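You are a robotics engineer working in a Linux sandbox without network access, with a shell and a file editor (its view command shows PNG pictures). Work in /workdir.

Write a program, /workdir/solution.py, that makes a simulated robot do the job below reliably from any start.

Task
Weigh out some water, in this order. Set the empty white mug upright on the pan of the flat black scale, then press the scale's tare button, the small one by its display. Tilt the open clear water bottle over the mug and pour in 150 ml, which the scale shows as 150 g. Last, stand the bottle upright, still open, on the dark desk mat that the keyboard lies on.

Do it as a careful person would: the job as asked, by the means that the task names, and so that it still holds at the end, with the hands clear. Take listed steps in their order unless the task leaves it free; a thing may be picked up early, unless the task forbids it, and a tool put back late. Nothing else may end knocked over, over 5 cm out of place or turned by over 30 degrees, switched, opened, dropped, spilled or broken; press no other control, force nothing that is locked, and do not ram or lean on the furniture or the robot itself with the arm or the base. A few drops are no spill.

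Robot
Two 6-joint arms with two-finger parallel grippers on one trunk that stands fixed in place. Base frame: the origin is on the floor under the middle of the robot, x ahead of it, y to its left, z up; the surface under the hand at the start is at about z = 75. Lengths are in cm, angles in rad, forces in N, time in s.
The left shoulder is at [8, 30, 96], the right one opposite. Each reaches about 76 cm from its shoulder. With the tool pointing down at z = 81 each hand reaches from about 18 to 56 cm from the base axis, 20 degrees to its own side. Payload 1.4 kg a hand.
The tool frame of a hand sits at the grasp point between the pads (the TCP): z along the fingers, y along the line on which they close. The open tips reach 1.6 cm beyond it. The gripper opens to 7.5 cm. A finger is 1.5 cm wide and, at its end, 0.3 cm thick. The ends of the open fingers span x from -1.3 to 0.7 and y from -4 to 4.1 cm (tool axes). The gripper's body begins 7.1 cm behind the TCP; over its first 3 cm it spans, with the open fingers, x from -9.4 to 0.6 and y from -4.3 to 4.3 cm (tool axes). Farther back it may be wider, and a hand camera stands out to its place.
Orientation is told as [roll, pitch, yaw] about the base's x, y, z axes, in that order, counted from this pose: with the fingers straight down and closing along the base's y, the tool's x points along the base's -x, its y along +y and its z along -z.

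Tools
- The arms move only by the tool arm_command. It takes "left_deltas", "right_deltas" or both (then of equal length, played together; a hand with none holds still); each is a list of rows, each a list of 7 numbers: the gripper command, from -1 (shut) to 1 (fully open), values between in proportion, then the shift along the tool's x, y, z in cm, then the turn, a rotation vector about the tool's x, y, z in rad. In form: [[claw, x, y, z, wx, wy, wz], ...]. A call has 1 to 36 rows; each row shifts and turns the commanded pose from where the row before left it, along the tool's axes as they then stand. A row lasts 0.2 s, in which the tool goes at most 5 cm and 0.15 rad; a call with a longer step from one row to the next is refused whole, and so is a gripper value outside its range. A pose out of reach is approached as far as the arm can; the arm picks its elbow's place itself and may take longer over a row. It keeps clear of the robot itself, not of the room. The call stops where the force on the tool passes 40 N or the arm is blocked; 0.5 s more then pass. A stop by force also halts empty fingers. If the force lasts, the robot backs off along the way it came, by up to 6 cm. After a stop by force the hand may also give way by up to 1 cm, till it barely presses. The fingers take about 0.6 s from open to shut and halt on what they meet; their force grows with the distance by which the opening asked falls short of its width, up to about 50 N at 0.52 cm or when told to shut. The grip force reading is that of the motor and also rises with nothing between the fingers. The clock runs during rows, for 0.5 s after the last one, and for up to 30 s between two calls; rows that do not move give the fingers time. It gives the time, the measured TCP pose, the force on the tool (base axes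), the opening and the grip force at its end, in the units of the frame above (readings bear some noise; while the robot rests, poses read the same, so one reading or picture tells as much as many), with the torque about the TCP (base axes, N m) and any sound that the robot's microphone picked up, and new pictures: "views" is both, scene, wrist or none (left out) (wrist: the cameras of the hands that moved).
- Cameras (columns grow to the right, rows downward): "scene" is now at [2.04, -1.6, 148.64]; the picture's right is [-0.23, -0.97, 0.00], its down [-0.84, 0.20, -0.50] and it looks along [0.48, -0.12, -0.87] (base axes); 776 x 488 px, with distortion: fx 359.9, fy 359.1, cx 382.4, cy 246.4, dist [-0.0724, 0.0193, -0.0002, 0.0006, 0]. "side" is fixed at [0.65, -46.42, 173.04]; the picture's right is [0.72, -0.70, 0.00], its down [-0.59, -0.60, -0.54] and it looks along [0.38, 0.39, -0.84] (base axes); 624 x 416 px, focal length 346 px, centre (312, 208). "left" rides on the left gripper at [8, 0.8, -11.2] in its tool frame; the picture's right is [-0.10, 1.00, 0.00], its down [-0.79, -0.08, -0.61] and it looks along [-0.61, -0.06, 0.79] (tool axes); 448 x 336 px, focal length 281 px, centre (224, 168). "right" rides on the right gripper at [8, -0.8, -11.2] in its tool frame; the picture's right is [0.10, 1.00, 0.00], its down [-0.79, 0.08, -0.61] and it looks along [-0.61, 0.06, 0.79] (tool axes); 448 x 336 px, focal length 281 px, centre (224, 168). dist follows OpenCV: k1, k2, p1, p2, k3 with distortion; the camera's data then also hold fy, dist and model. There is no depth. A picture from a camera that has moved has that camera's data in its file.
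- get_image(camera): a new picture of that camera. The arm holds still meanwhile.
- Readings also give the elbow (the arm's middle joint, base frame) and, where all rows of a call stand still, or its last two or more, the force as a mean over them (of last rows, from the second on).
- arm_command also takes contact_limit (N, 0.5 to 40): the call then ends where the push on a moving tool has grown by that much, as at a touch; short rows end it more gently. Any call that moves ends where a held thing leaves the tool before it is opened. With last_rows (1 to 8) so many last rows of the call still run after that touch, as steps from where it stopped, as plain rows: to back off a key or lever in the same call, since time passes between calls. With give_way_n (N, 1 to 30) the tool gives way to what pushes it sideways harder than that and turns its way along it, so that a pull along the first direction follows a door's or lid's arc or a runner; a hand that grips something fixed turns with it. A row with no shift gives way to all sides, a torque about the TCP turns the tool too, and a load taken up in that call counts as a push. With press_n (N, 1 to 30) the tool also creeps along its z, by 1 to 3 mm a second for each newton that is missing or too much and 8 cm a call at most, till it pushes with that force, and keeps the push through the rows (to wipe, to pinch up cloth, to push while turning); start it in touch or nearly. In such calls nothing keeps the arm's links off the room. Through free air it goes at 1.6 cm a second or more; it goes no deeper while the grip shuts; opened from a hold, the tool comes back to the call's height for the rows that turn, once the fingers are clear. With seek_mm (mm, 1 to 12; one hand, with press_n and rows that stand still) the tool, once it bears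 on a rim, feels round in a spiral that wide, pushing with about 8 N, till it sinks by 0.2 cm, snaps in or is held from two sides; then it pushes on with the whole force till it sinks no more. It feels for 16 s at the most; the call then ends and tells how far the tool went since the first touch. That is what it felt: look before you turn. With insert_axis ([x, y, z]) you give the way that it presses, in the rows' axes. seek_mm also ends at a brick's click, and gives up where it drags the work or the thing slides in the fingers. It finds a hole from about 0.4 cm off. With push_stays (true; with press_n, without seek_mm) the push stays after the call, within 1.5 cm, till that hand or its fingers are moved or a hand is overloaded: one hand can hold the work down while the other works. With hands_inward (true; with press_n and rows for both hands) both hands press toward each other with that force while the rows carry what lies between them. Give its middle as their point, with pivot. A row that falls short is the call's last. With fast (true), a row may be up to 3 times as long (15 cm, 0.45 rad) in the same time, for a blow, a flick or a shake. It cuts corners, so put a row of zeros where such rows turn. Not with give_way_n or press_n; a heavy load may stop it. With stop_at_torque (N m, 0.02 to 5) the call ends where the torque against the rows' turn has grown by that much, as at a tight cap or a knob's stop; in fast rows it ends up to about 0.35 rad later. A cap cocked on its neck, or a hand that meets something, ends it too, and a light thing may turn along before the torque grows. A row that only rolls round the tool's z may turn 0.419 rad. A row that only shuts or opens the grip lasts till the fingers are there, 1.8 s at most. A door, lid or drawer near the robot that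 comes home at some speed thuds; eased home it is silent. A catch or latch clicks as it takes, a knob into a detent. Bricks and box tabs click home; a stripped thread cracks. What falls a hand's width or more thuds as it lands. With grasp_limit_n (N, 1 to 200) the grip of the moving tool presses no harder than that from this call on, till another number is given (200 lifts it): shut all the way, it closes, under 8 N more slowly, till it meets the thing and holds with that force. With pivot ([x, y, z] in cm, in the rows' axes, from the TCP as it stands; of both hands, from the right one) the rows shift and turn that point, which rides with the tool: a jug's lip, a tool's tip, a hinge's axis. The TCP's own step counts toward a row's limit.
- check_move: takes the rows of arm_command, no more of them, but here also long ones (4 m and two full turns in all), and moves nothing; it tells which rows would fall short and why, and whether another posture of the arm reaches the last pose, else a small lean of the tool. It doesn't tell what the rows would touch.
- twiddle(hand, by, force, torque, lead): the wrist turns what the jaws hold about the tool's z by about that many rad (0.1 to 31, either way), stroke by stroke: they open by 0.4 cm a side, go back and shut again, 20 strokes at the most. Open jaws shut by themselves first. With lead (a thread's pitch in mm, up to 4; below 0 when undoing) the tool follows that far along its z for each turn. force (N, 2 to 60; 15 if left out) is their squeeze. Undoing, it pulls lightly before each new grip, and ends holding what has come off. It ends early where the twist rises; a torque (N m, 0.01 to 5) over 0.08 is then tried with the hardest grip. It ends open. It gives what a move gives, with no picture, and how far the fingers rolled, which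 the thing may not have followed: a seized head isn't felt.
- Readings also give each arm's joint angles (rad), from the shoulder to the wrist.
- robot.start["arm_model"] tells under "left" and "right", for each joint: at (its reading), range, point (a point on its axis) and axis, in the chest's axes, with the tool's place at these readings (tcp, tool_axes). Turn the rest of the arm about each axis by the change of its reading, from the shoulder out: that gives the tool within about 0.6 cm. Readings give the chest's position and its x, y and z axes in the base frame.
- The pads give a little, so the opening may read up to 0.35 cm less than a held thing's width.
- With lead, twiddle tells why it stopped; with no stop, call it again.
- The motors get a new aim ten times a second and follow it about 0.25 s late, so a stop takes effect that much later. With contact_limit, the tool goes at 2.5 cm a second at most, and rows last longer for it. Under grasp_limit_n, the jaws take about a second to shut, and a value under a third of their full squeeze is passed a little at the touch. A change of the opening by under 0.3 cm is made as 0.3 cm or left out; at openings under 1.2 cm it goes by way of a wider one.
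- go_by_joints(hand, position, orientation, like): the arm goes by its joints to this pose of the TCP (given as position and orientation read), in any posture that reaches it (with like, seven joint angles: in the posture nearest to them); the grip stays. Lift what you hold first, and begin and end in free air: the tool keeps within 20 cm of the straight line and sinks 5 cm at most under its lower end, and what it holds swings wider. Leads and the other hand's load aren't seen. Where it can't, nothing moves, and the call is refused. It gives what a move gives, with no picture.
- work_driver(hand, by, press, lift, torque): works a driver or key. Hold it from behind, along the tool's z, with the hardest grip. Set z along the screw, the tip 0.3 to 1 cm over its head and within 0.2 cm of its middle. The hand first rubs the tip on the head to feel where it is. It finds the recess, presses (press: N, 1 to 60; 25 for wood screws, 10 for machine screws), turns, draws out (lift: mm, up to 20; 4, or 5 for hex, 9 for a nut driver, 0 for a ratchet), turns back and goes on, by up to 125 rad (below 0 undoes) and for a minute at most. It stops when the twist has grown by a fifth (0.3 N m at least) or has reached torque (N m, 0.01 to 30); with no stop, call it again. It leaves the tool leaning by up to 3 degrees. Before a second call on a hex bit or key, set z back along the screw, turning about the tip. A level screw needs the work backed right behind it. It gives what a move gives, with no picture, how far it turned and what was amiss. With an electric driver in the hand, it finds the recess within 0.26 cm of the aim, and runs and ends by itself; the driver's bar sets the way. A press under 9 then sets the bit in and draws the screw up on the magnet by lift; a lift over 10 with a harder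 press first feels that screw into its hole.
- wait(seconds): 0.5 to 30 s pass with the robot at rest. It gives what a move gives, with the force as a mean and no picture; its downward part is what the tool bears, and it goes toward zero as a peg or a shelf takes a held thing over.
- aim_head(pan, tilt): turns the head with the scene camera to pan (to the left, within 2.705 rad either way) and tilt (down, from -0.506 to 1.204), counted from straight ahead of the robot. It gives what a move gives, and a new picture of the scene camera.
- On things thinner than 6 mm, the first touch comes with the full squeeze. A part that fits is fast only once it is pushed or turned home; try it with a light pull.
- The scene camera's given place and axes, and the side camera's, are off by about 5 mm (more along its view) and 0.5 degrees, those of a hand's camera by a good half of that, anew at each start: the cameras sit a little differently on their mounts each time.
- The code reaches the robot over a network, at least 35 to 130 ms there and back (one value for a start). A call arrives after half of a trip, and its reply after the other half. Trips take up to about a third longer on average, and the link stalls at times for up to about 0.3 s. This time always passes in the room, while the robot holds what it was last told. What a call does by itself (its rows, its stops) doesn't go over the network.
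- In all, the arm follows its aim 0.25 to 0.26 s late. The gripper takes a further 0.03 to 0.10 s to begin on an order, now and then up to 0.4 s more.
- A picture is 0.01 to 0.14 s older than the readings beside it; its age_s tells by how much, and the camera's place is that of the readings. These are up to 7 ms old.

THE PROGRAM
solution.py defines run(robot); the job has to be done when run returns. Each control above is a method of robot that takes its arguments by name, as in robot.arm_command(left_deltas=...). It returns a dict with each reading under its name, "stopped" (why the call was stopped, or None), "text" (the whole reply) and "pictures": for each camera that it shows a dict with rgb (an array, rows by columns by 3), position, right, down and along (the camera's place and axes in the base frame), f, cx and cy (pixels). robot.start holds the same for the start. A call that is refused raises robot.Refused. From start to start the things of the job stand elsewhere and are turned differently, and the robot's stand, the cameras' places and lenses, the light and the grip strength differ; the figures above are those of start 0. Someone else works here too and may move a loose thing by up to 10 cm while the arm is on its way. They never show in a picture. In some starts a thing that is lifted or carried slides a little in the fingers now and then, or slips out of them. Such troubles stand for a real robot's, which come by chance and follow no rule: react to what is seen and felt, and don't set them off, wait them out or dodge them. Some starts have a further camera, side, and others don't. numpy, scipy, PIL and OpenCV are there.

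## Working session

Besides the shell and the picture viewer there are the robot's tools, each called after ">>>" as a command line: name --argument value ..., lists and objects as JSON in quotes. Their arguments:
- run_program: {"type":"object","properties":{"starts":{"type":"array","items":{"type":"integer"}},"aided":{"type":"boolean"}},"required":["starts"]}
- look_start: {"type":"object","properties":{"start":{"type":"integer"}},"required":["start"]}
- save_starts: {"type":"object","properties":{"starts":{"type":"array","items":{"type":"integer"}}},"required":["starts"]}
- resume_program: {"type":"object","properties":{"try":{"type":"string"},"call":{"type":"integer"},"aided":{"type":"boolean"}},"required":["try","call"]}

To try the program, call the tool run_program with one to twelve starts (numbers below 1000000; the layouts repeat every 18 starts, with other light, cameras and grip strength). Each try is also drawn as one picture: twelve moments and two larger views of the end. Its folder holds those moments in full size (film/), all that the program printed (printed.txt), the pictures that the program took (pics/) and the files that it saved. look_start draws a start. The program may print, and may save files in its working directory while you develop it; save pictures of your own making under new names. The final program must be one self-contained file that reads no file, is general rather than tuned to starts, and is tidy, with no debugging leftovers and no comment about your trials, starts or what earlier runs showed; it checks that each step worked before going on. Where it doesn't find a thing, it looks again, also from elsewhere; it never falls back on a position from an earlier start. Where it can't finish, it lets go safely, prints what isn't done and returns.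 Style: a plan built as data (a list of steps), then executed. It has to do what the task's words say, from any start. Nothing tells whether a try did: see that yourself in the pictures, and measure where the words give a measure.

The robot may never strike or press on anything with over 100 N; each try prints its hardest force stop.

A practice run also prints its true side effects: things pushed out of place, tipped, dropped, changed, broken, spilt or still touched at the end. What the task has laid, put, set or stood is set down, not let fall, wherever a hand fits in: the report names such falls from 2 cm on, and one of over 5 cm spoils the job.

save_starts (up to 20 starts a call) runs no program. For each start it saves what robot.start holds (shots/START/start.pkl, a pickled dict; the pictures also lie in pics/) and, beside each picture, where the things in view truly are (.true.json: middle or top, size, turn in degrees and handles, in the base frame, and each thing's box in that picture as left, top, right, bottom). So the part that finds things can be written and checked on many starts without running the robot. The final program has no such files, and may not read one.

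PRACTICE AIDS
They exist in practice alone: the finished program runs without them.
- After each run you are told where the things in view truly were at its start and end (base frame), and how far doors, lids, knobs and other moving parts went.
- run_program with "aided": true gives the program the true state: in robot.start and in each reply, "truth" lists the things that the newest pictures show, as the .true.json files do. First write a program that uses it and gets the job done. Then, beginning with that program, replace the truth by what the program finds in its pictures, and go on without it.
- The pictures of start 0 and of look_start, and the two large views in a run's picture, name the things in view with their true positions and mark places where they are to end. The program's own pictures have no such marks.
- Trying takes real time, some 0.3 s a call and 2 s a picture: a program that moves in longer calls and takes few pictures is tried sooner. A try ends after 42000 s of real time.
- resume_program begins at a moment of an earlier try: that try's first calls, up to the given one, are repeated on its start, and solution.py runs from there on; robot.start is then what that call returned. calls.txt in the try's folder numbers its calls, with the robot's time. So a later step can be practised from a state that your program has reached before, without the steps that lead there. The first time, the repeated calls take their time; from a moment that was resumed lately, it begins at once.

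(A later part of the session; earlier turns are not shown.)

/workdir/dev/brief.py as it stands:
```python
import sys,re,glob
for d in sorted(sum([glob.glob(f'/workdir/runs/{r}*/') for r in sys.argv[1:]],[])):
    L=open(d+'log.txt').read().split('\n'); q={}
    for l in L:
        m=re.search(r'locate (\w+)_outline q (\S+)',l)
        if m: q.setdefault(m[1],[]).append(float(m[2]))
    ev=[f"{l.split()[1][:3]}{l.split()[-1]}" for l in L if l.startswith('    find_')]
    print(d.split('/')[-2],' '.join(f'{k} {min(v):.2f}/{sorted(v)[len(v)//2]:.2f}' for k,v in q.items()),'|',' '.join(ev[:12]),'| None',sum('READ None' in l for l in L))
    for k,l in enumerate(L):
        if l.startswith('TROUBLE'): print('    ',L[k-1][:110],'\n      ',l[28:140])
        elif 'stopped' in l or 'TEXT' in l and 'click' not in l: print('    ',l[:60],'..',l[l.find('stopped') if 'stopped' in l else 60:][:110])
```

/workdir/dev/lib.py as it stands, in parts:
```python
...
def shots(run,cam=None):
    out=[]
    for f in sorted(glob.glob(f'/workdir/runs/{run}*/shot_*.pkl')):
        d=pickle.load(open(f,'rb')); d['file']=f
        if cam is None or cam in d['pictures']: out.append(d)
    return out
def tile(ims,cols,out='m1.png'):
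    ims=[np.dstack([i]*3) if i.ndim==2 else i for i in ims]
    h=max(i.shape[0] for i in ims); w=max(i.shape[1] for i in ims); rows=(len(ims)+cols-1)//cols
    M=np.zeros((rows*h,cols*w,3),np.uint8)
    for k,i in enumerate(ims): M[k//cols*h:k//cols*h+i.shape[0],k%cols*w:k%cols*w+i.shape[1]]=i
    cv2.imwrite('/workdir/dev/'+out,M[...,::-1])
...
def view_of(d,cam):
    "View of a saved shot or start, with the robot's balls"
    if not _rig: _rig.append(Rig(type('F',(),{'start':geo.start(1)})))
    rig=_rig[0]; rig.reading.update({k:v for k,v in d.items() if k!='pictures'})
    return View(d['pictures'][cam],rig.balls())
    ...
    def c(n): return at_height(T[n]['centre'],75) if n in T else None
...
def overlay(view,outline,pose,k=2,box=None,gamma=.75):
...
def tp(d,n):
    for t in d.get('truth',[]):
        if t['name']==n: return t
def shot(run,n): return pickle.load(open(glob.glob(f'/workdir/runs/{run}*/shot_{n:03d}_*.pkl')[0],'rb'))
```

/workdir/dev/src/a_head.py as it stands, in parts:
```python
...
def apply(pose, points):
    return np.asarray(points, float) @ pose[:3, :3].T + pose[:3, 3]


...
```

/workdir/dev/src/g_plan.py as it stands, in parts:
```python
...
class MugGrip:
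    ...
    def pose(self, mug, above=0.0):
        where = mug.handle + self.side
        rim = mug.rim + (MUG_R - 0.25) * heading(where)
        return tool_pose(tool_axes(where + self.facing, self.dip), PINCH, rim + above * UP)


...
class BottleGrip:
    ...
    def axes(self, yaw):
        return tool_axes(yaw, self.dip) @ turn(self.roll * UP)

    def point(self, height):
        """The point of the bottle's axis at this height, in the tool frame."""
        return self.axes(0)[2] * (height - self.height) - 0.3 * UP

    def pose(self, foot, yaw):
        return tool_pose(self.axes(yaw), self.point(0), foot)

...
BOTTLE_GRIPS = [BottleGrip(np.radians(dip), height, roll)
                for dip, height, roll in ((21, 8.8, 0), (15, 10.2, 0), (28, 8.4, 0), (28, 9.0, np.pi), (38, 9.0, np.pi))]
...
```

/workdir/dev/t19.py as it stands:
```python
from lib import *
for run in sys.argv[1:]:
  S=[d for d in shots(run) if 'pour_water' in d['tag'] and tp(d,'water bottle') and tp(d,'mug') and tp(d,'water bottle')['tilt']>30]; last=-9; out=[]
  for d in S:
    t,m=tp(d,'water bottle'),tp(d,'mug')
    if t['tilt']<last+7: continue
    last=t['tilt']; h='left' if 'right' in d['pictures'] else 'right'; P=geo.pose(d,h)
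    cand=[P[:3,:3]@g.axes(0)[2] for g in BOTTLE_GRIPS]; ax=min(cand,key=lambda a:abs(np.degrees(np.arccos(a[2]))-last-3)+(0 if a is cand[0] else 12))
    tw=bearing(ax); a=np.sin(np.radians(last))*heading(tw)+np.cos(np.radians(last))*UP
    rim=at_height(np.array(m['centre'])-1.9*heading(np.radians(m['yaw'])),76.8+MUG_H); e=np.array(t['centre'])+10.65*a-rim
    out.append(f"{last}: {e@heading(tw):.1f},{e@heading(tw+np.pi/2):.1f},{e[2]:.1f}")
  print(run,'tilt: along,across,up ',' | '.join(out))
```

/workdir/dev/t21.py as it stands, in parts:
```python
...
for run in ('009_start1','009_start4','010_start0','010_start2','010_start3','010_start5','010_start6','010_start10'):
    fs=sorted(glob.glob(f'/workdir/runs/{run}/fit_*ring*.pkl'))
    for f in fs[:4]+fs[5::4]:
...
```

>>> run_program --starts '[0,2,7,8,9,11]' --aided true

```text
start 0: the program ran to its end; ended at 184 s after 165 calls; force stops 0; side effects: none; picture: runs/012_start0/film.png
truly, at the start (base frame, cm): mug middle [49.5, -43.3, 79.7], turned -69.0 degrees; parts scale pan top [49.8, -11.0, 76.8], turned -90.0 degrees; parts scale tare button middle [39.4, -16.5, 76.9], slid to -0.0 (shut 0.0, open 0.2); water bottle middle [34.9, 13.0, 85.6], turned -118.0 degrees; desk mat middle [70.9, 26.5, 75.1], turned -93.0 degrees; lid middle [40.0, 25.0, 75.6], turned -90.0 degrees; space bar middle [67.4, 35.8, 76.2], slid to -0.0 (shut 0.0, open 0.2); left Shift key middle [63.3, 45.7, 76.3], slid to -0.0 (shut 0.0, open 0.2); V key middle [67.9, 38.3, 76.4], slid to -0.0 (shut 0.0, open 0.2); B key middle [68.9, 36.7, 76.4], slid to -0.0 (shut 0.0, open 0.2); N key middle [69.9, 35.2, 76.4], slid to -0.0 (shut 0.0, open 0.2); F key middle [68.9, 40.1, 76.6], slid to -0.0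 (shut 0.0, open 0.2); Alt Gr key middle [70.5, 30.8, 76.2], slid to -0.0 (shut 0.0, open 0.2); G key middle [69.9, 38.5, 76.6], slid to -0.0 (shut 0.0, open 0.2); M key middle [70.9, 33.6, 76.4], slid to -0.0 (shut 0.0, open 0.2); H key middle [70.9, 36.9, 76.6], slid to -0.0 (shut 0.0, open 0.2)
truly, at the end (base frame, cm): mug middle [49.7, -13.8, 81.5], turned -80.0 degrees; parts scale pan top [49.8, -11.0, 76.8], turned -90.0 degrees; parts scale tare button middle [39.4, -16.5, 76.9], slid to -0.0 (shut 0.0, open 0.2); water bottle middle [64.6, 15.5, 85.9], turned -119.0 degrees; desk mat middle [70.9, 26.6, 75.1], turned -93.0 degrees
truly, parts that move: parts scale tare button slides from 0 (shut) to 2 (open) mm: -0 at the start, -0 to 1.8 on the way, -0 at the end; space bar slides from 0 (shut) to 2 (open) mm: -0 at the start, -0 to -0 on the way, -0 at the end; left Shift key slides from 0 (shut) to 2 (open) mm: -0 at the start, -0 to -0 on the way, -0 at the end; V key slides from 0 (shut) to 2 (open) mm: -0 at the start, -0 to -0 on the way, -0 at the end; B key slides from 0 (shut) to 2 (open) mm: -0 at the start, -0 to -0 on the way, -0 at the end; N key slides from 0 (shut) to 2 (open) mm: -0 at the start, -0 to -0 on the way, -0 at the end; F key slides from 0 (shut) to 2 (open) mm: -0 at the start, -0 to -0 on the way, -0 at the end; Alt Gr key slides from 0 (shut) to 2 (open) mm: -0 at the start, -0 to -0 on the way, -0 at the end
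Done; the scale shows 148 g.

start 2: the program ran to its end; ended at 191 s after 180 calls; force stops 0; side effects: none; picture: runs/012_start2/film.png
truly, at the start (base frame, cm): mug middle [36.2, -27.8, 79.7], turned -82.0 degrees; parts scale pan top [44.8, -1.0, 76.8], turned -90.0 degrees; parts scale tare button middle [34.4, -6.5, 76.9], slid to -0.0 (shut 0.0, open 0.2); water bottle middle [34.7, 13.6, 85.6], turned 134.0 degrees; desk mat middle [65.9, 36.5, 75.1], turned -93.0 degrees; lid middle [35.0, 35.0, 75.6], turned -90.0 degrees; space bar middle [62.4, 45.8, 76.2], slid to -0.0 (shut 0.0, open 0.2); Alt Gr key middle [65.5, 40.8, 76.2], slid to -0.0 (shut 0.0, open 0.2); right Ctrl key middle [66.7, 39.0, 76.2], slid to -0.0 (shut 0.0, open 0.2); left arrow key middle [67.3, 37.2, 76.2], slid to -0.0 (shut 0.0, open 0.2); Alt key middle [59.4, 50.6, 76.2], slid to -0.0 (shut 0.0, open 0.2); down arrow key middle [68.2, 35.6, 76.2], slid to -0.0 (shut 0.0, open 0.2); Menu key middle [58.4, 52.2, 76.1], slid to -0.0 (shut 0.0, open 0.2); parts scale middle [43.0, -1.0, 75.9], turned -90.0 degrees; N key middle [64.9, 45.2, 76.4], slid to -0.0 (shut 0.0, open 0.2); B key middle [63.9, 46.7, 76.4], slid to -0.0 (shut 0.0, open 0.2)
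truly, at the end (base frame, cm): mug middle [44.0, -3.2, 81.5], turned -92.0 degrees; parts scale pan top [44.8, -1.0, 76.8], turned -90.0 degrees; parts scale tare button middle [34.4, -6.5, 76.9], slid to -0.0 (shut 0.0, open 0.2); water bottle middle [59.6, 25.3, 85.9], turned 133.0 degrees; desk mat middle [65.9, 36.6, 75.1], turned -93.0 degrees
truly, parts that move: parts scale tare button slides from 0 (shut) to 2 (open) mm: -0 at the start, -0 to 2 on the way, -0 at the end; space bar slides from 0 (shut) to 2 (open) mm: -0 at the start, -0 to -0 on the way, -0 at the end; Alt Gr key slides from 0 (shut) to 2 (open) mm: -0 at the start, -0 to -0 on the way, -0 at the end; right Ctrl key slides from 0 (shut) to 2 (open) mm: -0 at the start, -0 to -0 on the way, -0 at the end; left arrow key slides from 0 (shut) to 2 (open) mm: -0 at the start, -0 to -0 on the way, -0 at the end; Alt key slides from 0 (shut) to 2 (open) mm: -0 at the start, -0 to -0 on the way, -0 at the end; down arrow key slides from 0 (shut) to 2 (open) mm: -0 at the start, -0 to -0 on the way, -0 at the end; Menu key slides from 0 (shut) to 2 (open) mm: -0 at the start, -0 to -0 on the way, -0 at the end
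Done; the scale shows 153 g.

start 7: the program ran to its end; ended at 186 s after 161 calls; force stops 0; side effects: none; picture: runs/012_start7/film.png
truly, at the start (base frame, cm): mug middle [47.9, -31.2, 79.7], turned -32.0 degrees; parts scale pan top [49.8, -11.0, 76.8], turned -90.0 degrees; parts scale tare button middle [39.4, -16.5, 76.9], slid to -0.0 (shut 0.0, open 0.2); water bottle middle [37.1, 10.6, 85.6], turned 118.0 degrees; desk mat middle [70.9, 26.5, 75.1], turned -93.0 degrees; lid middle [40.0, 25.0, 75.6], turned -90.0 degrees; parts scale middle [48.0, -11.0, 75.9], turned -90.0 degrees; FN key middle [62.4, 43.8, 76.1], slid to -0.0 (shut 0.0, open 0.2); left Ctrl key middle [61.3, 45.6, 76.1], slid to -0.0 (shut 0.0, open 0.2); Menu key middle [63.4, 42.2, 76.1], slid to -0.0 (shut 0.0, open 0.2); Alt key middle [64.4, 40.6, 76.2], slid to -0.0 (shut 0.0, open 0.2); space bar middle [67.4, 35.8, 76.2], slid to -0.0 (shut 0.0, open 0.2); left Shift key middle [63.3, 45.7, 76.3], slid to -0.0 (shut 0.0, open 0.2); Z key middle [64.9, 43.1, 76.4], slid to -0.0 (shut 0.0, open 0.2); X key middle [65.9, 41.5, 76.4], slid to -0.0 (shut 0.0, open 0.2); C key middle [66.9, 39.9, 76.4], slid to -0.0 (shut 0.0, open 0.2)
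truly, at the end (base frame, cm): mug middle [51.6, -10.7, 81.5], turned 17.0 degrees; parts scale pan top [49.8, -11.0, 76.8], turned -90.0 degrees; parts scale tare button middle [39.4, -16.5, 76.9], slid to -0.0 (shut 0.0, open 0.2); water bottle middle [62.5, 15.7, 85.9], turned 124.0 degrees; desk mat middle [70.9, 26.5, 75.1], turned -93.0 degrees
truly, parts that move: parts scale tare button slides from 0 (shut) to 2 (open) mm: -0 at the start, -0 to 1.1 on the way, -0 at the end; FN key slides from 0 (shut) to 2 (open) mm: -0 at the start, -0 to -0 on the way, -0 at the end; left Ctrl key slides from 0 (shut) to 2 (open) mm: -0 at the start, -0 to -0 on the way, -0 at the end; Menu key slides from 0 (shut) to 2 (open) mm: -0 at the start, -0 to -0 on the way, -0 at the end; Alt key slides from 0 (shut) to 2 (open) mm: -0 at the start, -0 to -0 on the way, -0 at the end; space bar slides from 0 (shut) to 2 (open) mm: -0 at the start, -0 to -0 on the way, -0 at the end; left Shift key slides from 0 (shut) to 2 (open) mm: -0 at the start, -0 to -0 on the way, -0 at the end; Z key slides from 0 (shut) to 2 (open) mm: -0 at the start, -0 to -0 on the way, -0 at the end
Done; the scale shows 150 g.

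start 8: the program ran to its end; ended at 233 s after 199 calls; force stops 0; side effects: none; picture: runs/012_start8/film.png
truly, at the start (base frame, cm): mug middle [41.2, -28.3, 79.7], turned 0.0 degrees; parts scale pan top [44.8, -1.0, 76.8], turned -90.0 degrees; parts scale tare button middle [34.4, -6.5, 76.9], slid to -0.0 (shut 0.0, open 0.2); water bottle middle [30.9, 13.4, 85.6], turned 96.0 degrees; desk mat middle [65.9, 36.5, 75.1], turned -93.0 degrees; lid middle [35.0, 35.0, 75.6], turned -90.0 degrees; space bar middle [62.4, 45.8, 76.2], slid to -0.0 (shut 0.0, open 0.2); Alt Gr key middle [65.5, 40.8, 76.2], slid to -0.0 (shut 0.0, open 0.2); right Ctrl key middle [66.7, 39.0, 76.2], slid to -0.0 (shut 0.0, open 0.2); Alt key middle [59.4, 50.6, 76.2], slid to -0.0 (shut 0.0, open 0.2); left arrow key middle [67.3, 37.2, 76.2], slid to -0.0 (shut 0.0, open 0.2); parts scale middle [43.0, -1.0, 75.9], turned -90.0 degrees; Menu key middle [58.4, 52.2, 76.1], slid to -0.0 (shut 0.0, open 0.2); down arrow key middle [68.2, 35.6, 76.2], slid to -0.0 (shut 0.0, open 0.2); N key middle [64.9, 45.2, 76.4], slid to -0.0 (shut 0.0, open 0.2); B key middle [63.9, 46.7, 76.4], slid to -0.0 (shut 0.0, open 0.2)
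truly, at the end (base frame, cm): mug middle [46.1, -1.8, 81.5], turned -2.0 degrees; parts scale pan top [44.8, -1.0, 76.8], turned -90.0 degrees; parts scale tare button middle [34.4, -6.5, 76.9], slid to -0.0 (shut 0.0, open 0.2); water bottle middle [59.8, 24.5, 85.9], turned 101.0 degrees; desk mat middle [65.9, 36.6, 75.1], turned -93.0 degrees
truly, parts that move: parts scale tare button slides from 0 (shut) to 2 (open) mm: -0 at the start, -0 to 2 on the way, -0 at the end; space bar slides from 0 (shut) to 2 (open) mm: -0 at the start, -0 to -0 on the way, -0 at the end; Alt Gr key slides from 0 (shut) to 2 (open) mm: -0 at the start, -0 to -0 on the way, -0 at the end; right Ctrl key slides from 0 (shut) to 2 (open) mm: -0 at the start, -0 to -0 on the way, -0 at the end; Alt key slides from 0 (shut) to 2 (open) mm: -0 at the start, -0 to -0 on the way, -0 at the end; left arrow key slides from 0 (shut) to 2 (open) mm: -0 at the start, -0 to -0 on the way, -0 at the end; Menu key slides from 0 (shut) to 2 (open) mm: -0 at the start, -0 to -0 on the way, -0 at the end; down arrow key slides from 0 (shut) to 2 (open) mm: -0 at the start, -0 to -0 on the way, -0 at the end
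Could not pick up the mug: the right hand did not get where it should.
Done; the scale shows 152 g.

start 9: the program ran to its end; ended at 200 s after 173 calls; force stops 0; side effects: none; picture: runs/012_start9/film.png
truly, at the start (base frame, cm): mug middle [45.2, -19.9, 79.7], turned -142.0 degrees; parts scale pan top [44.8, -1.0, 76.8], turned -90.0 degrees; parts scale tare button middle [34.4, -6.5, 76.9], slid to -0.0 (shut 0.0, open 0.2); water bottle middle [39.3, 27.1, 85.6], turned -41.0 degrees; desk mat middle [65.9, 36.5, 75.1], turned -93.0 degrees; lid middle [35.0, 35.0, 75.6], turned -90.0 degrees; left arrow key middle [67.3, 37.2, 76.2], slid to -0.0 (shut 0.0, open 0.2); Alt Gr key middle [65.5, 40.8, 76.2], slid to -0.0 (shut 0.0, open 0.2); right Ctrl key middle [66.7, 39.0, 76.2], slid to -0.0 (shut 0.0, open 0.2); down arrow key middle [68.2, 35.6, 76.2], slid to -0.0 (shut 0.0, open 0.2); right arrow key middle [69.3, 34.0, 76.2], slid to -0.0 (shut 0.0, open 0.2); up arrow key middle [69.1, 36.1, 76.3], slid to -0.0 (shut 0.0, open 0.2); space bar middle [62.4, 45.8, 76.2], slid to -0.0 (shut 0.0, open 0.2); full stop key middle [67.9, 40.4, 76.4], slid to -0.0 (shut 0.0, open 0.2); Comma key middle [66.9, 42.0, 76.4], slid to -0.0 (shut 0.0, open 0.2); Slash key middle [68.9, 38.8, 76.4], slid to -0.0 (shut 0.0, open 0.2)
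truly, at the end (base frame, cm): mug middle [46.6, -3.6, 81.5], turned -87.0 degrees; parts scale pan top [44.8, -1.0, 76.8], turned -90.0 degrees; parts scale tare button middle [34.4, -6.5, 76.9], slid to -0.0 (shut 0.0, open 0.2); water bottle middle [61.2, 22.0, 85.9], turned -56.0 degrees; desk mat middle [65.9, 36.5, 75.1], turned -93.0 degrees; lid middle [35.0, 35.0, 75.6], turned -90.0 degrees
truly, parts that move: parts scale tare button slides from 0 (shut) to 2 (open) mm: -0 at the start, -0 to 2 on the way, -0 at the end; left arrow key slides from 0 (shut) to 2 (open) mm: -0 at the start, -0 to -0 on the way, -0 at the end; Alt Gr key slides from 0 (shut) to 2 (open) mm: -0 at the start, -0 to -0 on the way, -0 at the end; right Ctrl key slides from 0 (shut) to 2 (open) mm: -0 at the start, -0 to -0 on the way, -0 at the end; down arrow key slides from 0 (shut) to 2 (open) mm: -0 at the start, -0 to -0 on the way, -0 at the end; right arrow key slides from 0 (shut) to 2 (open) mm: -0 at the start, -0 to -0 on the way, -0 at the end; up arrow key slides from 0 (shut) to 2 (open) mm: -0 at the start, -0 to -0 on the way, -0 at the end; space bar slides from 0 (shut) to 2 (open) mm: -0 at the start, -0 to -0 on the way, -0 at the end
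Done; the scale shows 152 g.

start 11: the program ran to its end; ended at 193 s after 164 calls; force stops 0; side effects: none; picture: runs/012_start11/film.png
truly, at the start (base frame, cm): mug middle [44.9, -40.7, 79.7], turned 25.0 degrees; parts scale pan top [49.8, -11.0, 76.8], turned -90.0 degrees; parts scale tare button middle [39.4, -16.5, 76.9], slid to -0.0 (shut 0.0, open 0.2); water bottle middle [36.2, 12.8, 85.6], turned 7.0 degrees; desk mat middle [70.9, 26.5, 75.1], turned -93.0 degrees; lid middle [40.0, 25.0, 75.6], turned -90.0 degrees; FN key middle [62.4, 43.8, 76.1], slid to -0.0 (shut 0.0, open 0.2); Menu key middle [63.4, 42.2, 76.1], slid to -0.0 (shut 0.0, open 0.2); left Ctrl key middle [61.3, 45.6, 76.1], slid to -0.0 (shut 0.0, open 0.2); Alt key middle [64.4, 40.6, 76.2], slid to -0.0 (shut 0.0, open 0.2); space bar middle [67.4, 35.8, 76.2], slid to -0.0 (shut 0.0, open 0.2); left Shift key middle [63.3, 45.7, 76.3], slid to -0.0 (shut 0.0, open 0.2); Z key middle [64.9, 43.1, 76.4], slid to -0.0 (shut 0.0, open 0.2); X key middle [65.9, 41.5, 76.4], slid to -0.0 (shut 0.0, open 0.2); C key middle [66.9, 39.9, 76.4], slid to -0.0 (shut 0.0, open 0.2); V key middle [67.9, 38.3, 76.4], slid to -0.0 (shut 0.0, open 0.2)
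truly, at the end (base frame, cm): mug middle [50.1, -13.2, 81.5], turned -23.0 degrees; parts scale pan top [49.8, -11.0, 76.8], turned -90.0 degrees; parts scale tare button middle [39.4, -16.5, 76.9], slid to -0.0 (shut 0.0, open 0.2); water bottle middle [66.0, 12.8, 85.9], turned 5.0 degrees; desk mat middle [70.9, 26.5, 75.1], turned -93.0 degrees
truly, parts that move: parts scale tare button slides from 0 (shut) to 2 (open) mm: -0 at the start, -0 to 2 on the way, -0 at the end; FN key slides from 0 (shut) to 2 (open) mm: -0 at the start, -0 to -0 on the way, -0 at the end; Menu key slides from 0 (shut) to 2 (open) mm: -0 at the start, -0 to -0 on the way, -0 at the end; left Ctrl key slides from 0 (shut) to 2 (open) mm: -0 at the start, -0 to -0 on the way, -0 at the end; Alt key slides from 0 (shut) to 2 (open) mm: -0 at the start, -0 to -0 on the way, -0 at the end; space bar slides from 0 (shut) to 2 (open) mm: -0 at the start, -0 to -0 on the way, -0 at the end; left Shift key slides from 0 (shut) to 2 (open) mm: -0 at the start, -0 to -0 on the way, -0 at the end; Z key slides from 0 (shut) to 2 (open) mm: -0 at the start, -0 to -0 on the way, -0 at the end
Done; the scale shows 148 g.
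```

```bash
cd /workdir/dev; ls ../runs | tail -8; python3 brief.py 012; grep -n -B12 -A3 "TROUBLE" ../runs/012_start8/log.txt | cut -c1-160; for r in ../runs/012_*; do echo $r; grep -E "pick_bottle/take|stand_bottle/(lower|release/grip)" $r/log.txt | cut -c1-130; done
```

```text
010_start6
011_start0
012_start0
012_start11
012_start2
012_start7
012_start8
012_start9
012_start0 mug 0.57/0.67 panel 0.75/0.93 bottle 0.61/0.66 ring -0.32/0.00 | dis1.0 mat1.19 mat1.21 bot1.93 mug0.95 dis0.47 bot1.91 | None 0
012_start11 mug 0.63/0.75 panel 0.86/0.99 bottle 0.82/0.83 ring 0.00/0.52 | dis1.87 mat1.52 mat1.56 bot2.0 mug1.37 dis0.75 bot1.93 | None 1
012_start2 mug 0.57/0.80 panel 0.78/0.98 bottle 0.75/0.82 ring 0.44/0.63 | dis1.6 mat1.37 mat1.42 bot1.99 mug1.65 dis0.17 bot1.99 | None 1
012_start7 mug 0.44/0.67 panel 0.64/0.92 bottle 0.72/0.80 ring 0.33/0.57 | dis2.0 mat1.51 mat1.56 bot2.0 mug1.65 dis1.47 bot2.0 | None 0
012_start8 mug 0.61/0.88 panel 0.86/0.99 bottle 0.50/0.70 ring 0.20/0.46 | dis2.0 mat1.36 mat1.39 bot2.0 mug1.71 dis2.0 mat1.37 mat1.39 bot2.0 mug1.58 dis0.54 bot2.0 | None 1
     #20 t31.1 pick_mug/take/line/settle r n1 [ 38.29 -24.82  88. .. stopped in row 1 (right hand): the held thing left the tool; the commanded pose is now the measured one
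     #20 t31.1 pick_mug/take/line/settle r n1 [ 38.29 -24.82  88.22] F [ 1.2  0.6 -0.5] w 0.0 39.2 stopped in row 1 
       the right hand did not get where it should
012_start9 mug 0.63/0.81 panel 0.77/0.98 bottle 0.77/0.87 ring 0.00/0.13 | dis1.6 mat1.26 mat1.27 bot1.96 mug1.09 dis0.48 bot1.68 | None 0
13-#9    locate mug_outline q 0.95 at [ 39.83 -28.03  75.34] d [0.58 1.12 0.34] rot [ 0.  -1.4  0.1]
14-#10 t20.7 pick_mug/line r n2 [ 37.55 -24.67  89.93] F [-6.4 -2.1 -1.6] w 4.2 0.1 
15-#11 t21.5 pick_mug/line/settle r n1 [ 37.87 -24.69  90.14] F [-4.6 -0.6 -1.6] w 4.2 0.1 
16-#12    locate mug_outline q 0.93 at [ 39.81 -28.19  75.37] d [ 0.21 -0.15  0.37] rot [-0.7 -1.   0.3]
17-#13 t23.4 pick_mug/close_in/line r n5 [ 38.16 -24.74  87.66] F [-0.7  0.   2. ] w 4.2 0.0 
18-#14 t24.2 pick_mug/close_in/line/settle r n1 [ 37.87 -24.77  87.02] F [-0.4 -0.6  2. ] w 4.2 0.2 
19-#15    locate mug_outline q 0.88 at [ 39.88 -28.06  75.23] d [ 0.07  0.13 -0.14] rot [ 0.1 -1.1  0. ]
20-#16 t26.1 pick_mug/line r n5 [ 37.93 -24.81  83.54] F [0.7 0.3 2.2] w 4.2 0.0 
21-#17 t27.5 pick_mug/take/grip r n2 [ 37.83 -24.73  83.47] F [0.1 0.5 1.2] w 0.62 51.9 
22-#18 t29.5 pick_mug/take/line r n7 [ 36.81 -24.84  86.15] F [-1.   0.2 -6.2] w 0.62 51.8 
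23-#19 t30.7 pick_mug/take/line/settle r n3 [ 38.13 -24.76  88.15] F [-3.5 -0.8 -3.3] w 0.31 51.9 
24-#20 t31.1 pick_mug/take/line/settle r n1 [ 38.29 -24.82  88.22] F [ 1.2  0.6 -0.5] w 0.0 39.2 stopped in row 1 (right hand): the held thing left the tool; th
25:TROUBLE <run_path>.Trouble: the right hand did not get where it should
26-#21 t32.4 let_go/release/grip r n2 [ 38.2  -24.77  88.2 ] F [-1.4 -0.1 -0.5] w 4.17 0.1 
27-#22 t34.8 let_go/release/line r n9 [ 37.99 -24.82  94.71] F [-1.1  0.4 -3.4] w 4.17 0.1 
28-#23 t36.4 survey/viewpoints/park/rise r n5 [ 38.05 -24.83  99.72] F [-0.2  0.3 -2.3] w 4.17 0.1 
../runs/012_start0
#65 t89.3 pick_bottle/take/grip l n2 [34.63 12.04 84.93] F [ 0.3  0.9 -0.3] w 5.77 7.9 
#66 t91.0 pick_bottle/take/line l n6 [33.48 12.49 86.55] F [ 0.7 -0.9 -9.7] w 5.78 8.5 
#67 t92.2 pick_bottle/take/line/settle l n3 [34.48 12.31 87.86] F [ 3.4 -0.4 -8.1] w 5.77 8.4 
#68 t93.0 pick_bottle/take/line/settle l n1 [34.52 12.04 88.43] F [-1.1 -1.2 -6.8] w 5.78 8.3 
#155 t161.9 stand_bottle/lower l n6 [65.12 15.29 86.95] F [ 0.1  0.2 -0.9] w 5.78 8.8 
#156 t163.3 stand_bottle/lower l n4 [64.86 15.28 86.  ] F [ 2.8  1.1 -1.2] w 5.78 7.9 
#157 t164.4 stand_bottle/lower l n3 [64.82 15.27 85.63] F [-5.5  0.   1.2] w 5.78 8.5 
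#158 t165.6 stand_bottle/release/grip l n2 [65.08 15.25 85.98] F [-6.3  0.1  1.1] w 7.48 0.2 
../runs/012_start11
#63 t92.3 pick_bottle/take/grip l n2 [36.34 12.43 84.56] F [-0.2  1.3  1.7] w 5.78 9.1 
#64 t94.1 pick_bottle/take/line l n6 [35.45 13.04 85.87] F [-0.1 -0.8 -8.7] w 5.78 9.2 
#65 t95.5 pick_bottle/take/line/settle l n4 [36.4  12.65 87.72] F [ 4.4 -0.1 -7.8] w 5.78 9.2 
#154 t171.1 stand_bottle/lower l n7 [64.68 15.68 86.32] F [1.  0.4 0.3] w 5.75 8.7 
#155 t172.3 stand_bottle/lower l n3 [64.67 15.66 85.81] F [-5.1  0.4  0.5] w 5.75 8.9 
#156 t173.5 stand_bottle/lower l n3 [64.79 15.43 85.72] F [-7.7 -0.8  2.2] w 5.75 9.1 
#157 t174.5 stand_bottle/release/grip l n2 [64.98 15.46 85.53] F [-5.6 -1.   0.1] w 7.45 0.0 
../runs/012_start2
#58 t85.6 pick_bottle/take/grip l n2 [34.66 13.49 84.41] F [-2.   0.7  3. ] w 5.9 12.7 
#59 t87.3 pick_bottle/take/line l n6 [33.45 14.1  85.76] F [ 0.3 -0.6 -7.5] w 5.85 10.6 
#60 t88.7 pick_bottle/take/line/settle l n4 [34.37 13.74 87.37] F [-1.  -0.4 -5.7] w 5.85 10.7 
#61 t89.4 pick_bottle/take/line/settle l n1 [34.76 13.58 87.79] F [ 1.2 -1.4 -6.6] w 5.85 10.5 
#171 t169.4 stand_bottle/lower l n6 [59.92 25.95 85.88] F [-1.9  0.2 -2.3] w 5.85 10.4 
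#172 t170.7 stand_bottle/lower l n3 [59.69 25.91 84.97] F [-4.1 -1.2  0.1] w 5.83 10.5 
#173 t171.9 stand_bottle/lower l n3 [59.77 25.7  84.85] F [-3.8 -0.8  2. ] w 5.83 10.5 
#174 t173.1 stand_bottle/release/grip l n2 [60.01 25.76 84.92] F [-1.5 -0.5  1.2] w 7.5 0.1 
../runs/012_start7
#65 t88.6 pick_bottle/take/grip l n2 [37.73 10.99 82.38] F [0.  1.  0.4] w 5.81 9.0 
#66 t90.4 pick_bottle/take/line l n6 [36.15 11.54 83.7 ] F [-0.6 -0.3 -7.3] w 5.81 8.7 
#67 t91.8 pick_bottle/take/line/settle l n4 [37.48 11.24 85.43] F [-0.2  0.2 -6.6] w 5.81 8.4 
#68 t92.6 pick_bottle/take/line/settle l n1 [37.73 10.97 85.85] F [ 1.2  0.6 -4.9] w 5.81 8.8 
#152 t163.9 stand_bottle/lower l n7 [63.46 15.81 83.54] F [-5.4  0.6  0.8] w 5.81 8.3 
#153 t165.1 stand_bottle/lower l n3 [63.51 15.59 83.5 ] F [-8.5 -0.2  2.2] w 5.77 8.4 
#154 t166.3 stand_bottle/release/grip l n2 [63.76 15.63 83.36] F [-5.  -0.4  1.8] w 7.49 0.1 
../runs/012_start8
#85 t123.1 pick_bottle/take/grip l n2 [31.33 13.42 83.02] F [-1.6  0.4  2.4] w 5.88 11.1 
#86 t124.9 pick_bottle/take/line l n6 [30.04 13.87 84.96] F [-1.1  0.7 -6.5] w 5.88 10.4 
#87 t126.1 pick_bottle/take/line/settle l n3 [31.27 13.53 86.23] F [ 4.3  2.1 -6.7] w 5.88 10.3 
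#189 t209.3 stand_bottle/lower l n7 [60.4  24.96 84.74] F [-0.5  1.1 -0.2] w 5.85 9.3 
#190 t210.8 stand_bottle/lower l n4 [60.12 24.85 83.79] F [-3.  -0.2 -0.9] w 5.85 9.4 
#191 t212.0 stand_bottle/lower l n3 [60.26 24.5  83.69] F [-6.1 -2.4  1.1] w 5.85 9.5 
#192 t213.2 stand_bottle/release/grip l n2 [60.4  24.52 83.62] F [-2.7 -0.9  1.6] w 7.5 0.0 
../runs/012_start9
#67 t96.2 pick_bottle/take/grip l n2 [38.49 27.99 85.06] F [-1.6  0.1  1.8] w 5.79 8.8 
#68 t98.0 pick_bottle/take/line l n6 [37.63 28.19 86.84] F [ 1.1 -0.6 -6.3] w 5.79 9.0 
#69 t99.2 pick_bottle/take/line/settle l n3 [38.47 28.35 88.09] F [ 0.3 -0.4 -7.2] w 5.79 9.3 
#70 t100.2 pick_bottle/take/line/settle l n2 [38.68 28.16 88.81] F [-0.9 -2.7 -8.3] w 5.79 9.2 
#163 t177.1 stand_bottle/lower l n7 [60.15 23.24 85.82] F [-0.9 -0.5 -1.3] w 5.79 9.0 
#164 t178.3 stand_bottle/lower l n3 [60.1  23.13 85.35] F [0.  0.5 0.4] w 5.79 8.1 
#165 t179.6 stand_bottle/lower l n3 [60.08 22.93 85.23] F [-6.8 -2.9  1.6] w 5.79 9.2 
#166 t180.8 stand_bottle/release/grip l n2 [60.25 22.91 85.31] F [-3.  -0.8  1.5] w 7.49 0.1 
```

```bash
cd /workdir/dev; python3 t19.py 012_start0 012_start2 012_start7 012_start8 012_start9 012_start11 | cut -c1-300; python3 - <<'E'
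from lib import *
ims=[]
for run in ('012_start0','012_start9','012_start11','012_start8'):
    fs=sorted(glob.glob(f'/workdir/runs/{run}/fit_*ring*.pkl'))
    for f in [fs[0],fs[1],fs[4],fs[-5]]:
        n=int(f.split('fit_')[1].split('_')[0]); name,pose,found,q=pickle.load(open(f,'rb'))
        d=shot(run,n); v=view_of(d,list(d['pictures'])[0])
        im=overlay(v,ring_outline,found,1).copy(); im=cv2.resize(im,None,fx=.75,fy=.75,interpolation=cv2.INTER_AREA)
        cv2.putText(im,f'{run[4:]} {n} {q:.2f}',(4,240),0,.55,(255,255,0),2); ims.append(im)
tile(ims,4)
E
tail -14 ../runs/012_start11/log.txt | cut -c1-150
```

```text
012_start0 tilt: along,across,up  63: -2.3,-1.0,7.5 | 71: -2.4,0.3,4.9 | 79: -2.2,0.4,4.1 | 86: -2.3,0.5,3.9
012_start2 tilt: along,across,up  61: -1.6,-0.5,7.8 | 68: -1.0,-0.2,5.9 | 76: -0.8,-0.4,4.4 | 83: -0.8,-0.4,3.9
012_start7 tilt: along,across,up  61: -0.0,-0.3,9.2 | 68: -1.3,1.2,6.1 | 76: -1.0,0.9,4.6 | 83: -1.2,0.7,3.7
012_start8 tilt: along,across,up  58: -0.4,-0.0,9.7 | 65: -0.5,1.2,5.9 | 73: -0.6,1.1,4.8 | 81: -0.5,1.0,4.1
012_start9 tilt: along,across,up  64: -1.2,0.3,6.2 | 72: -0.3,0.6,4.7 | 80: -0.2,0.6,3.3
012_start11 tilt: along,across,up  56: -3.2,-1.3,7.8 | 63: -1.4,1.0,5.7 | 71: -1.9,1.4,4.1 | 79: -1.6,1.8,3.8 | 86: -1.6,1.9,2.8
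#151 t161.7 pour_water/swing/settle l n4 [58.15 -4.92 87.68] F [-6.6  0.8 -2.7] w 5.75 9.2 
#152 t167.7 stand_bottle/carry_over/carry l n17 [64.59 14.93 85.92] F [-0.1 -1.  -2.5] w 5.78 8.8 
#153 t168.9 stand_bottle/carry_over/carry/settle l n3 [64.66 15.76 87.93] F [14.   0.2 -4.9] w 5.75 8.8 
#154 t171.1 stand_bottle/lower l n7 [64.68 15.68 86.32] F [1.  0.4 0.3] w 5.75 8.7 
#155 t172.3 stand_bottle/lower l n3 [64.67 15.66 85.81] F [-5.1  0.4  0.5] w 5.75 8.9 
#156 t173.5 stand_bottle/lower l n3 [64.79 15.43 85.72] F [-7.7 -0.8  2.2] w 5.75 9.1 
#157 t174.5 stand_bottle/release/grip l n2 [64.98 15.46 85.53] F [-5.6 -1.   0.1] w 7.45 0.0 
#158 t177.1 stand_bottle/release/line l n10 [62.23 22.75 85.21] F [ 4.7  0.  -1.3] w 7.45 0.0 
#159 t178.1 stand_bottle/release/line/settle l n2 [62.22 23.03 86.63] F [ 2.4  0.2 -1.8] w 7.45 0.0 
#160    locate bottle_outline q 0.84 at [66.33 13.65 76.2 ] d [ 2.08 -2.14  0.9 ] rot [ 3.2 -1.2  0. ]
#161 t181.1 park/rise l n11 [ 62.58  23.06 104.7 ] F [11.   2.8  2.9] w 7.45 0.0 
#162 t183.7 park/rise r n10 [ 39.22 -10.81 103.01] F [ 1.3 -0.1 -2.8] w 7.51 0.0 
#163 t188.6 park/raise_to/travel l n22 [ 20.27  48.36 117.19] F [1.6 1.  4.9] w 7.45 0.1 
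#164 t193.0 park/raise_to/travel r n19 [ 20.17 -47.88 117.01] F [ 1.2  0.9 -2.3] w 7.51 0.0 
```

View /workdir/dev/m1.png

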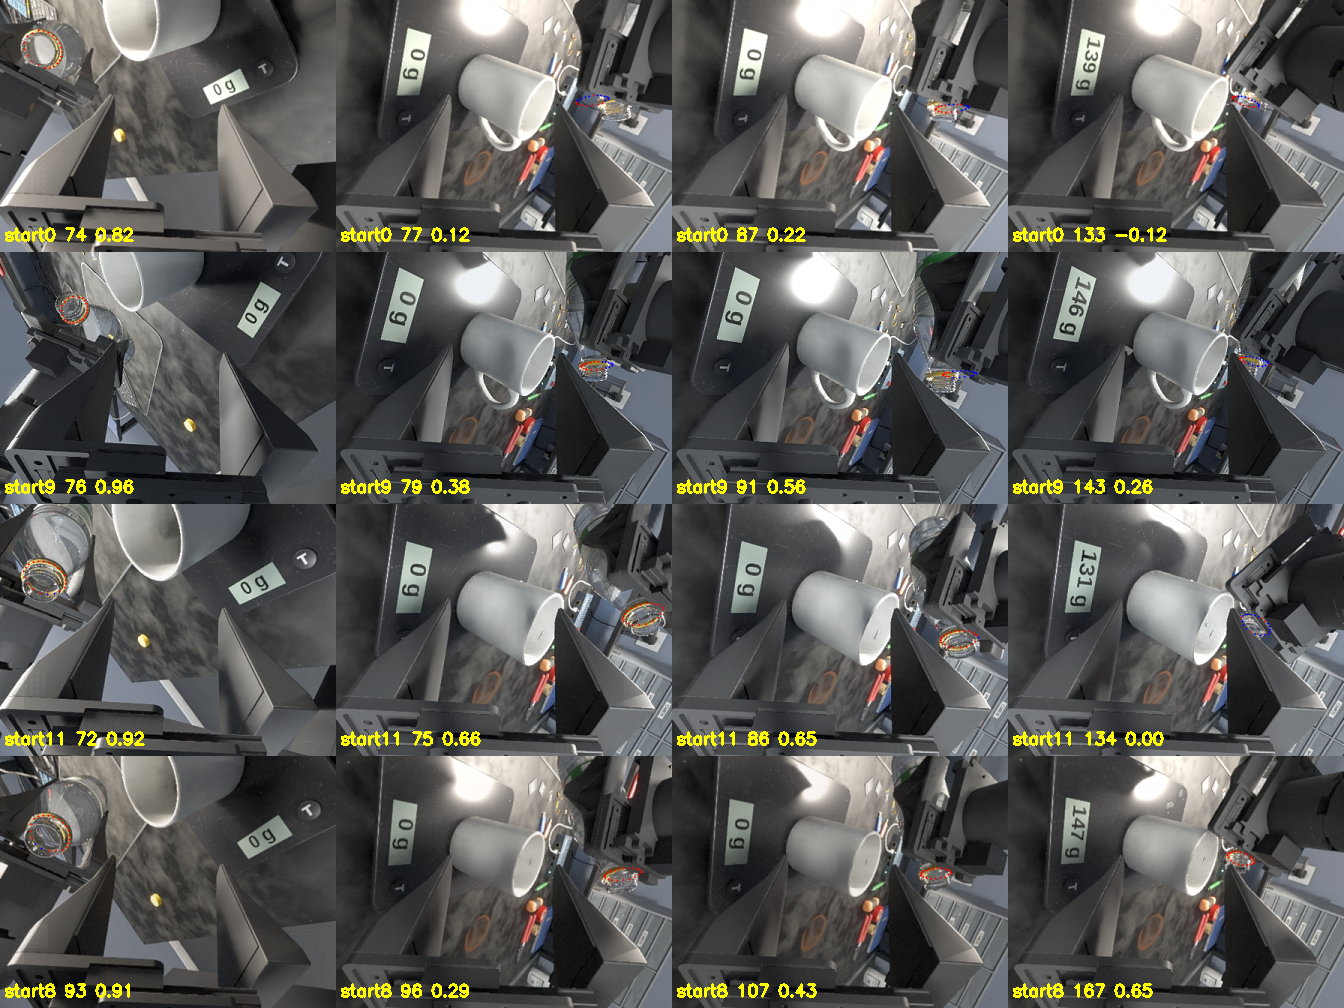

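```bash
cd /workdir/dev; cat > t23.py <<'E'
from lib import *
# bottle's centre in the read tool frame, true tilt against read tilt
for run in sys.argv[1:]:
    out=[]; last=-99
    for d in shots(run):
        t=tp(d,'water bottle')
        if not t or not any(k in d['tag'] for k in('pour_water','stand_bottle')): continue
        if abs(t['tilt']-last)<5: continue
        last=t['tilt']; P=geo.pose(d,'left'); g=BOTTLE_GRIPS[0]; c=apply(np.linalg.inv(P),t['centre'])-g.point(10.65); ax=P[:3,:3]@g.axes(0)[2]
        out.append(f"{t['tilt']}/{np.degrees(np.arccos(ax[2])):.0f} ({c[0]:.1f},{c[1]:.1f},{c[2]:.1f})")
    print(run,' '.join(out))
E
python3 t23.py 012_start0 012_start2 012_start7 012_start8 012_start9 012_start11 010_start5 010_start3; sed -n 60,92p ../runs/012_start11/log.txt | cut -c1-130
```

```text
012_start0 1/1 (1.5,0.4,0.1) 63/62 (1.2,-0.2,0.0) 69/69 (1.3,-0.2,0.2) 75/75 (1.2,-0.2,0.2) 81/81 (1.2,-0.2,0.2) 86/86 (1.1,-0.2,0.2) 77/77 (0.9,-0.4,0.2) 0/2 (0.3,-0.4,8.6)
012_start2 2/0 (0.6,-0.1,0.6) 61/62 (0.7,-0.2,0.3) 66/67 (0.6,-0.2,0.3) 72/73 (0.7,-0.3,0.4) 78/79 (0.7,-0.3,0.3) 83/84 (0.6,-0.2,0.3) 77/78 (0.5,-0.3,0.3) 82/83 (0.6,-0.2,0.3) 77/78 (0.4,-0.3,0.3) 0/2 (-1.2,-0.7,8.5)
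012_start7 6/1 (-1.3,-1.4,-0.3) 61/62 (-1.1,0.0,-0.6) 66/67 (-0.9,0.1,-0.7) 72/73 (-1.0,0.2,-0.7) 78/79 (-0.8,0.2,-0.8) 83/84 (-0.6,0.3,-0.8) 77/78 (-1.1,0.3,-0.8) 0/4 (-2.0,-1.3,7.6)
012_start8 6/0 (-0.7,-0.9,0.0) 58/62 (-0.8,0.2,-0.9) 63/67 (-0.7,0.2,-1.0) 69/73 (-0.6,0.3,-1.1) 75/79 (-0.4,0.3,-1.2) 81/85 (-0.4,0.3,-1.2) 86/90 (-0.3,0.3,-1.3) 77/81 (-0.8,0.3,-1.3) 82/86 (-0.4,0.3,-1.3) 77/81 (-0.7,0.3,-1.2) 0/5 (-2.2,-0.8,7.7)
012_start9 2/1 (1.4,0.9,1.6) 64/62 (0.9,-0.2,1.9) 70/68 (0.8,-0.3,1.9) 76/74 (0.7,-0.2,1.9) 81/78 (0.6,-0.3,1.9) 86/84 (0.5,-0.2,1.9) 76/74 (0.5,-0.4,1.9) 82/80 (0.5,-0.2,2.0) 77/75 (0.4,-0.3,1.9) 0/3 (-1.6,0.9,9.5)
012_start11 2/0 (1.2,0.0,0.2) 56/62 (1.1,-0.7,0.8) 61/67 (1.0,-0.7,0.8) 67/75 (0.9,-0.8,1.5) 73/81 (0.8,-0.8,1.5) 79/87 (0.7,-0.9,1.6) 84/92 (0.6,-0.9,1.7) 76/84 (0.4,-0.9,1.6) 0/3 (-1.3,0.1,11.5)
010_start5 5/0 (2.7,0.8,0.6) 44/48 (3.0,-0.5,1.6) 50/53 (2.9,-0.5,1.7) 56/59 (2.8,-0.6,1.7) 62/65 (2.7,-0.7,1.9) 68/71 (2.5,-0.8,2.0) 74/77 (2.4,-0.8,2.2) 80/83 (2.3,-0.9,2.3) 85/87 (2.2,-0.9,2.4) 76/79 (2.2,-0.9,2.2) 0/6 (0.0,0.4,8.9)
010_start3 3/1 (0.5,-0.0,0.7) 49/48 (0.4,-0.1,0.8) 55/55 (0.3,-0.1,0.8) 61/61 (0.2,-0.1,0.8) 67/67 (0.3,-0.2,0.8) 73/73 (0.2,-0.2,0.8) 79/78 (0.1,-0.2,0.8) 84/83 (0.1,-0.2,0.8) 76/75 (-0.1,-0.3,0.7) 0/1 (-1.4,-0.1,8.6)
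#55    locate bottle_outline q 0.83 at [36.24 13.17 75.45] d [ 0.84 -0.03  0.45] rot [ 2.6 -0.1  0. ]
#56 t84.2 pick_bottle/close_in/line l n6 [33.47 19.92 85.65] F [ 1.9  1.6 -2.3] w 7.51 0.0 
#57    locate bottle_outline q 0.83 at [36.37 12.98 75.71] d [ 0.13 -0.19  0.25] rot [ 1.9 -0.5  0. ]
#58 t86.0 pick_bottle/close_in/line l n5 [35.03 16.32 85.53] F [-0.4  1.5  1.1] w 7.51 0.1 
#59 t86.8 pick_bottle/close_in/line/settle l n1 [34.91 16.34 85.04] F [2.9 0.9 1. ] w 7.51 0.0 
#60    locate bottle_outline q 0.82 at [36.37 12.85 75.85] d [-0.   -0.14  0.15] rot [ 0.9 -1.1  0.1]
#61 t89.0 pick_bottle/line l n7 [35.92 12.6  84.3 ] F [-2.6  2.4  2.7] w 7.51 0.2 
#62 t89.7 pick_bottle/line/settle l n1 [36.46 12.5  84.56] F [-1.7  2.7  5. ] w 7.51 0.0 
#63 t92.3 pick_bottle/take/grip l n2 [36.34 12.43 84.56] F [-0.2  1.3  1.7] w 5.78 9.1 
#64 t94.1 pick_bottle/take/line l n6 [35.45 13.04 85.87] F [-0.1 -0.8 -8.7] w 5.78 9.2 
#65 t95.5 pick_bottle/take/line/settle l n4 [36.4  12.65 87.72] F [ 4.4 -0.1 -7.8] w 5.78 9.2 
#66 t100.0 pour_water/carry l n20 [58.08 -2.51 89.95] F [-10.4   2.7  -4.4] w 5.78 9.5 
#67 t101.4 pour_water/carry/settle l n4 [57.74 -2.52 87.7 ] F [-2.5  1.2 -2.6] w 5.78 9.4 
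#68 t102.2 pour_water/carry/settle l n1 [57.76 -2.39 87.7 ] F [ 0.3 -0.9 -3. ] w 5.78 9.4 
#69    locate panel_outline q 0.99 at [50.18 -9.82 77.83] d [0.52 0.03 1.03] rot [ 2.2 -1.2 -0. ]
#69    locate mug_outline q 0.76 at [ 48.86 -11.89  78.9 ] d [ 0.31 -0.88  2.1 ] rot [ 1.  -3.2  0. ]
#69    READ 0 exp 0 true tilt 2
#70 t107.7 pour_water/swing l n21 [55.83 -1.86 86.04] F [ 1.6 -0.7 -4.7] w 5.78 10.5 
#71 t109.0 pour_water/swing/settle l n4 [56.87 -2.7  88.29] F [-0.7  1.5 -8.2] w 5.81 11.3 
#72    locate ring_outline q 0.92 at [62.12  5.33 85.54] d [ 0.09  3.48 -0.9 ] rot [-0.7 -0.3 -0.1]
#73 t115.8 pour_water/take_post/travel r n30 [ 39.04 -10.66  88.23] F [-0.5  0.  -2.4] w 7.51 0.1 
#74    locate panel_outline q 0.89 at [ 50.08 -10.67  78.21] d [ 0.43 -0.82  1.41] rot [ 0.4 -1.6 -1.1]
#74    locate mug_outline q 0.63 at [ 48.26 -12.09  79.08] d [-0.28 -1.07  2.28] rot [-0.3 -3.4  0.5]
#74    READ 0 exp 0 true tilt 56
#75    locate ring_outline q 0.66 at [61.28  4.05 85.78] d [ 0.78  1.58 -0.65] rot [-0.5 -1.6 -0. ]
#76 t118.2 pour_water/swing l n5 [57.29 -5.3  90.22] F [-5.7  6.3 -5.4] w 5.78 10.8 
#77 t119.2 pour_water/swing/settle l n2 [57.4  -5.33 89.05] F [-5.2  4.4 -4.3] w 5.81 11.4 
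#79    READ 0 exp 0 true tilt 56
#81    READ 0 exp 0 true tilt 56
#82    READ 0 exp 0 true tilt 56
#82    locate ring_outline q 0.60 at [62.02  2.   87.35] d [0.27 0.16 0.36] rot [0.9 0.2 0.1]
      NUDGE t 122.0 cmd 62.0 meas 62.16 step [2.] miss [-0.16 -0.02 -0.29] off [-0.12  2.66 -0.4 ]
#83 t123.1 pour_water/nudge l n1 [57.65 -5.23 89.03] F [-5.4  5.3 -3. ] w 5.78 10.7 
```

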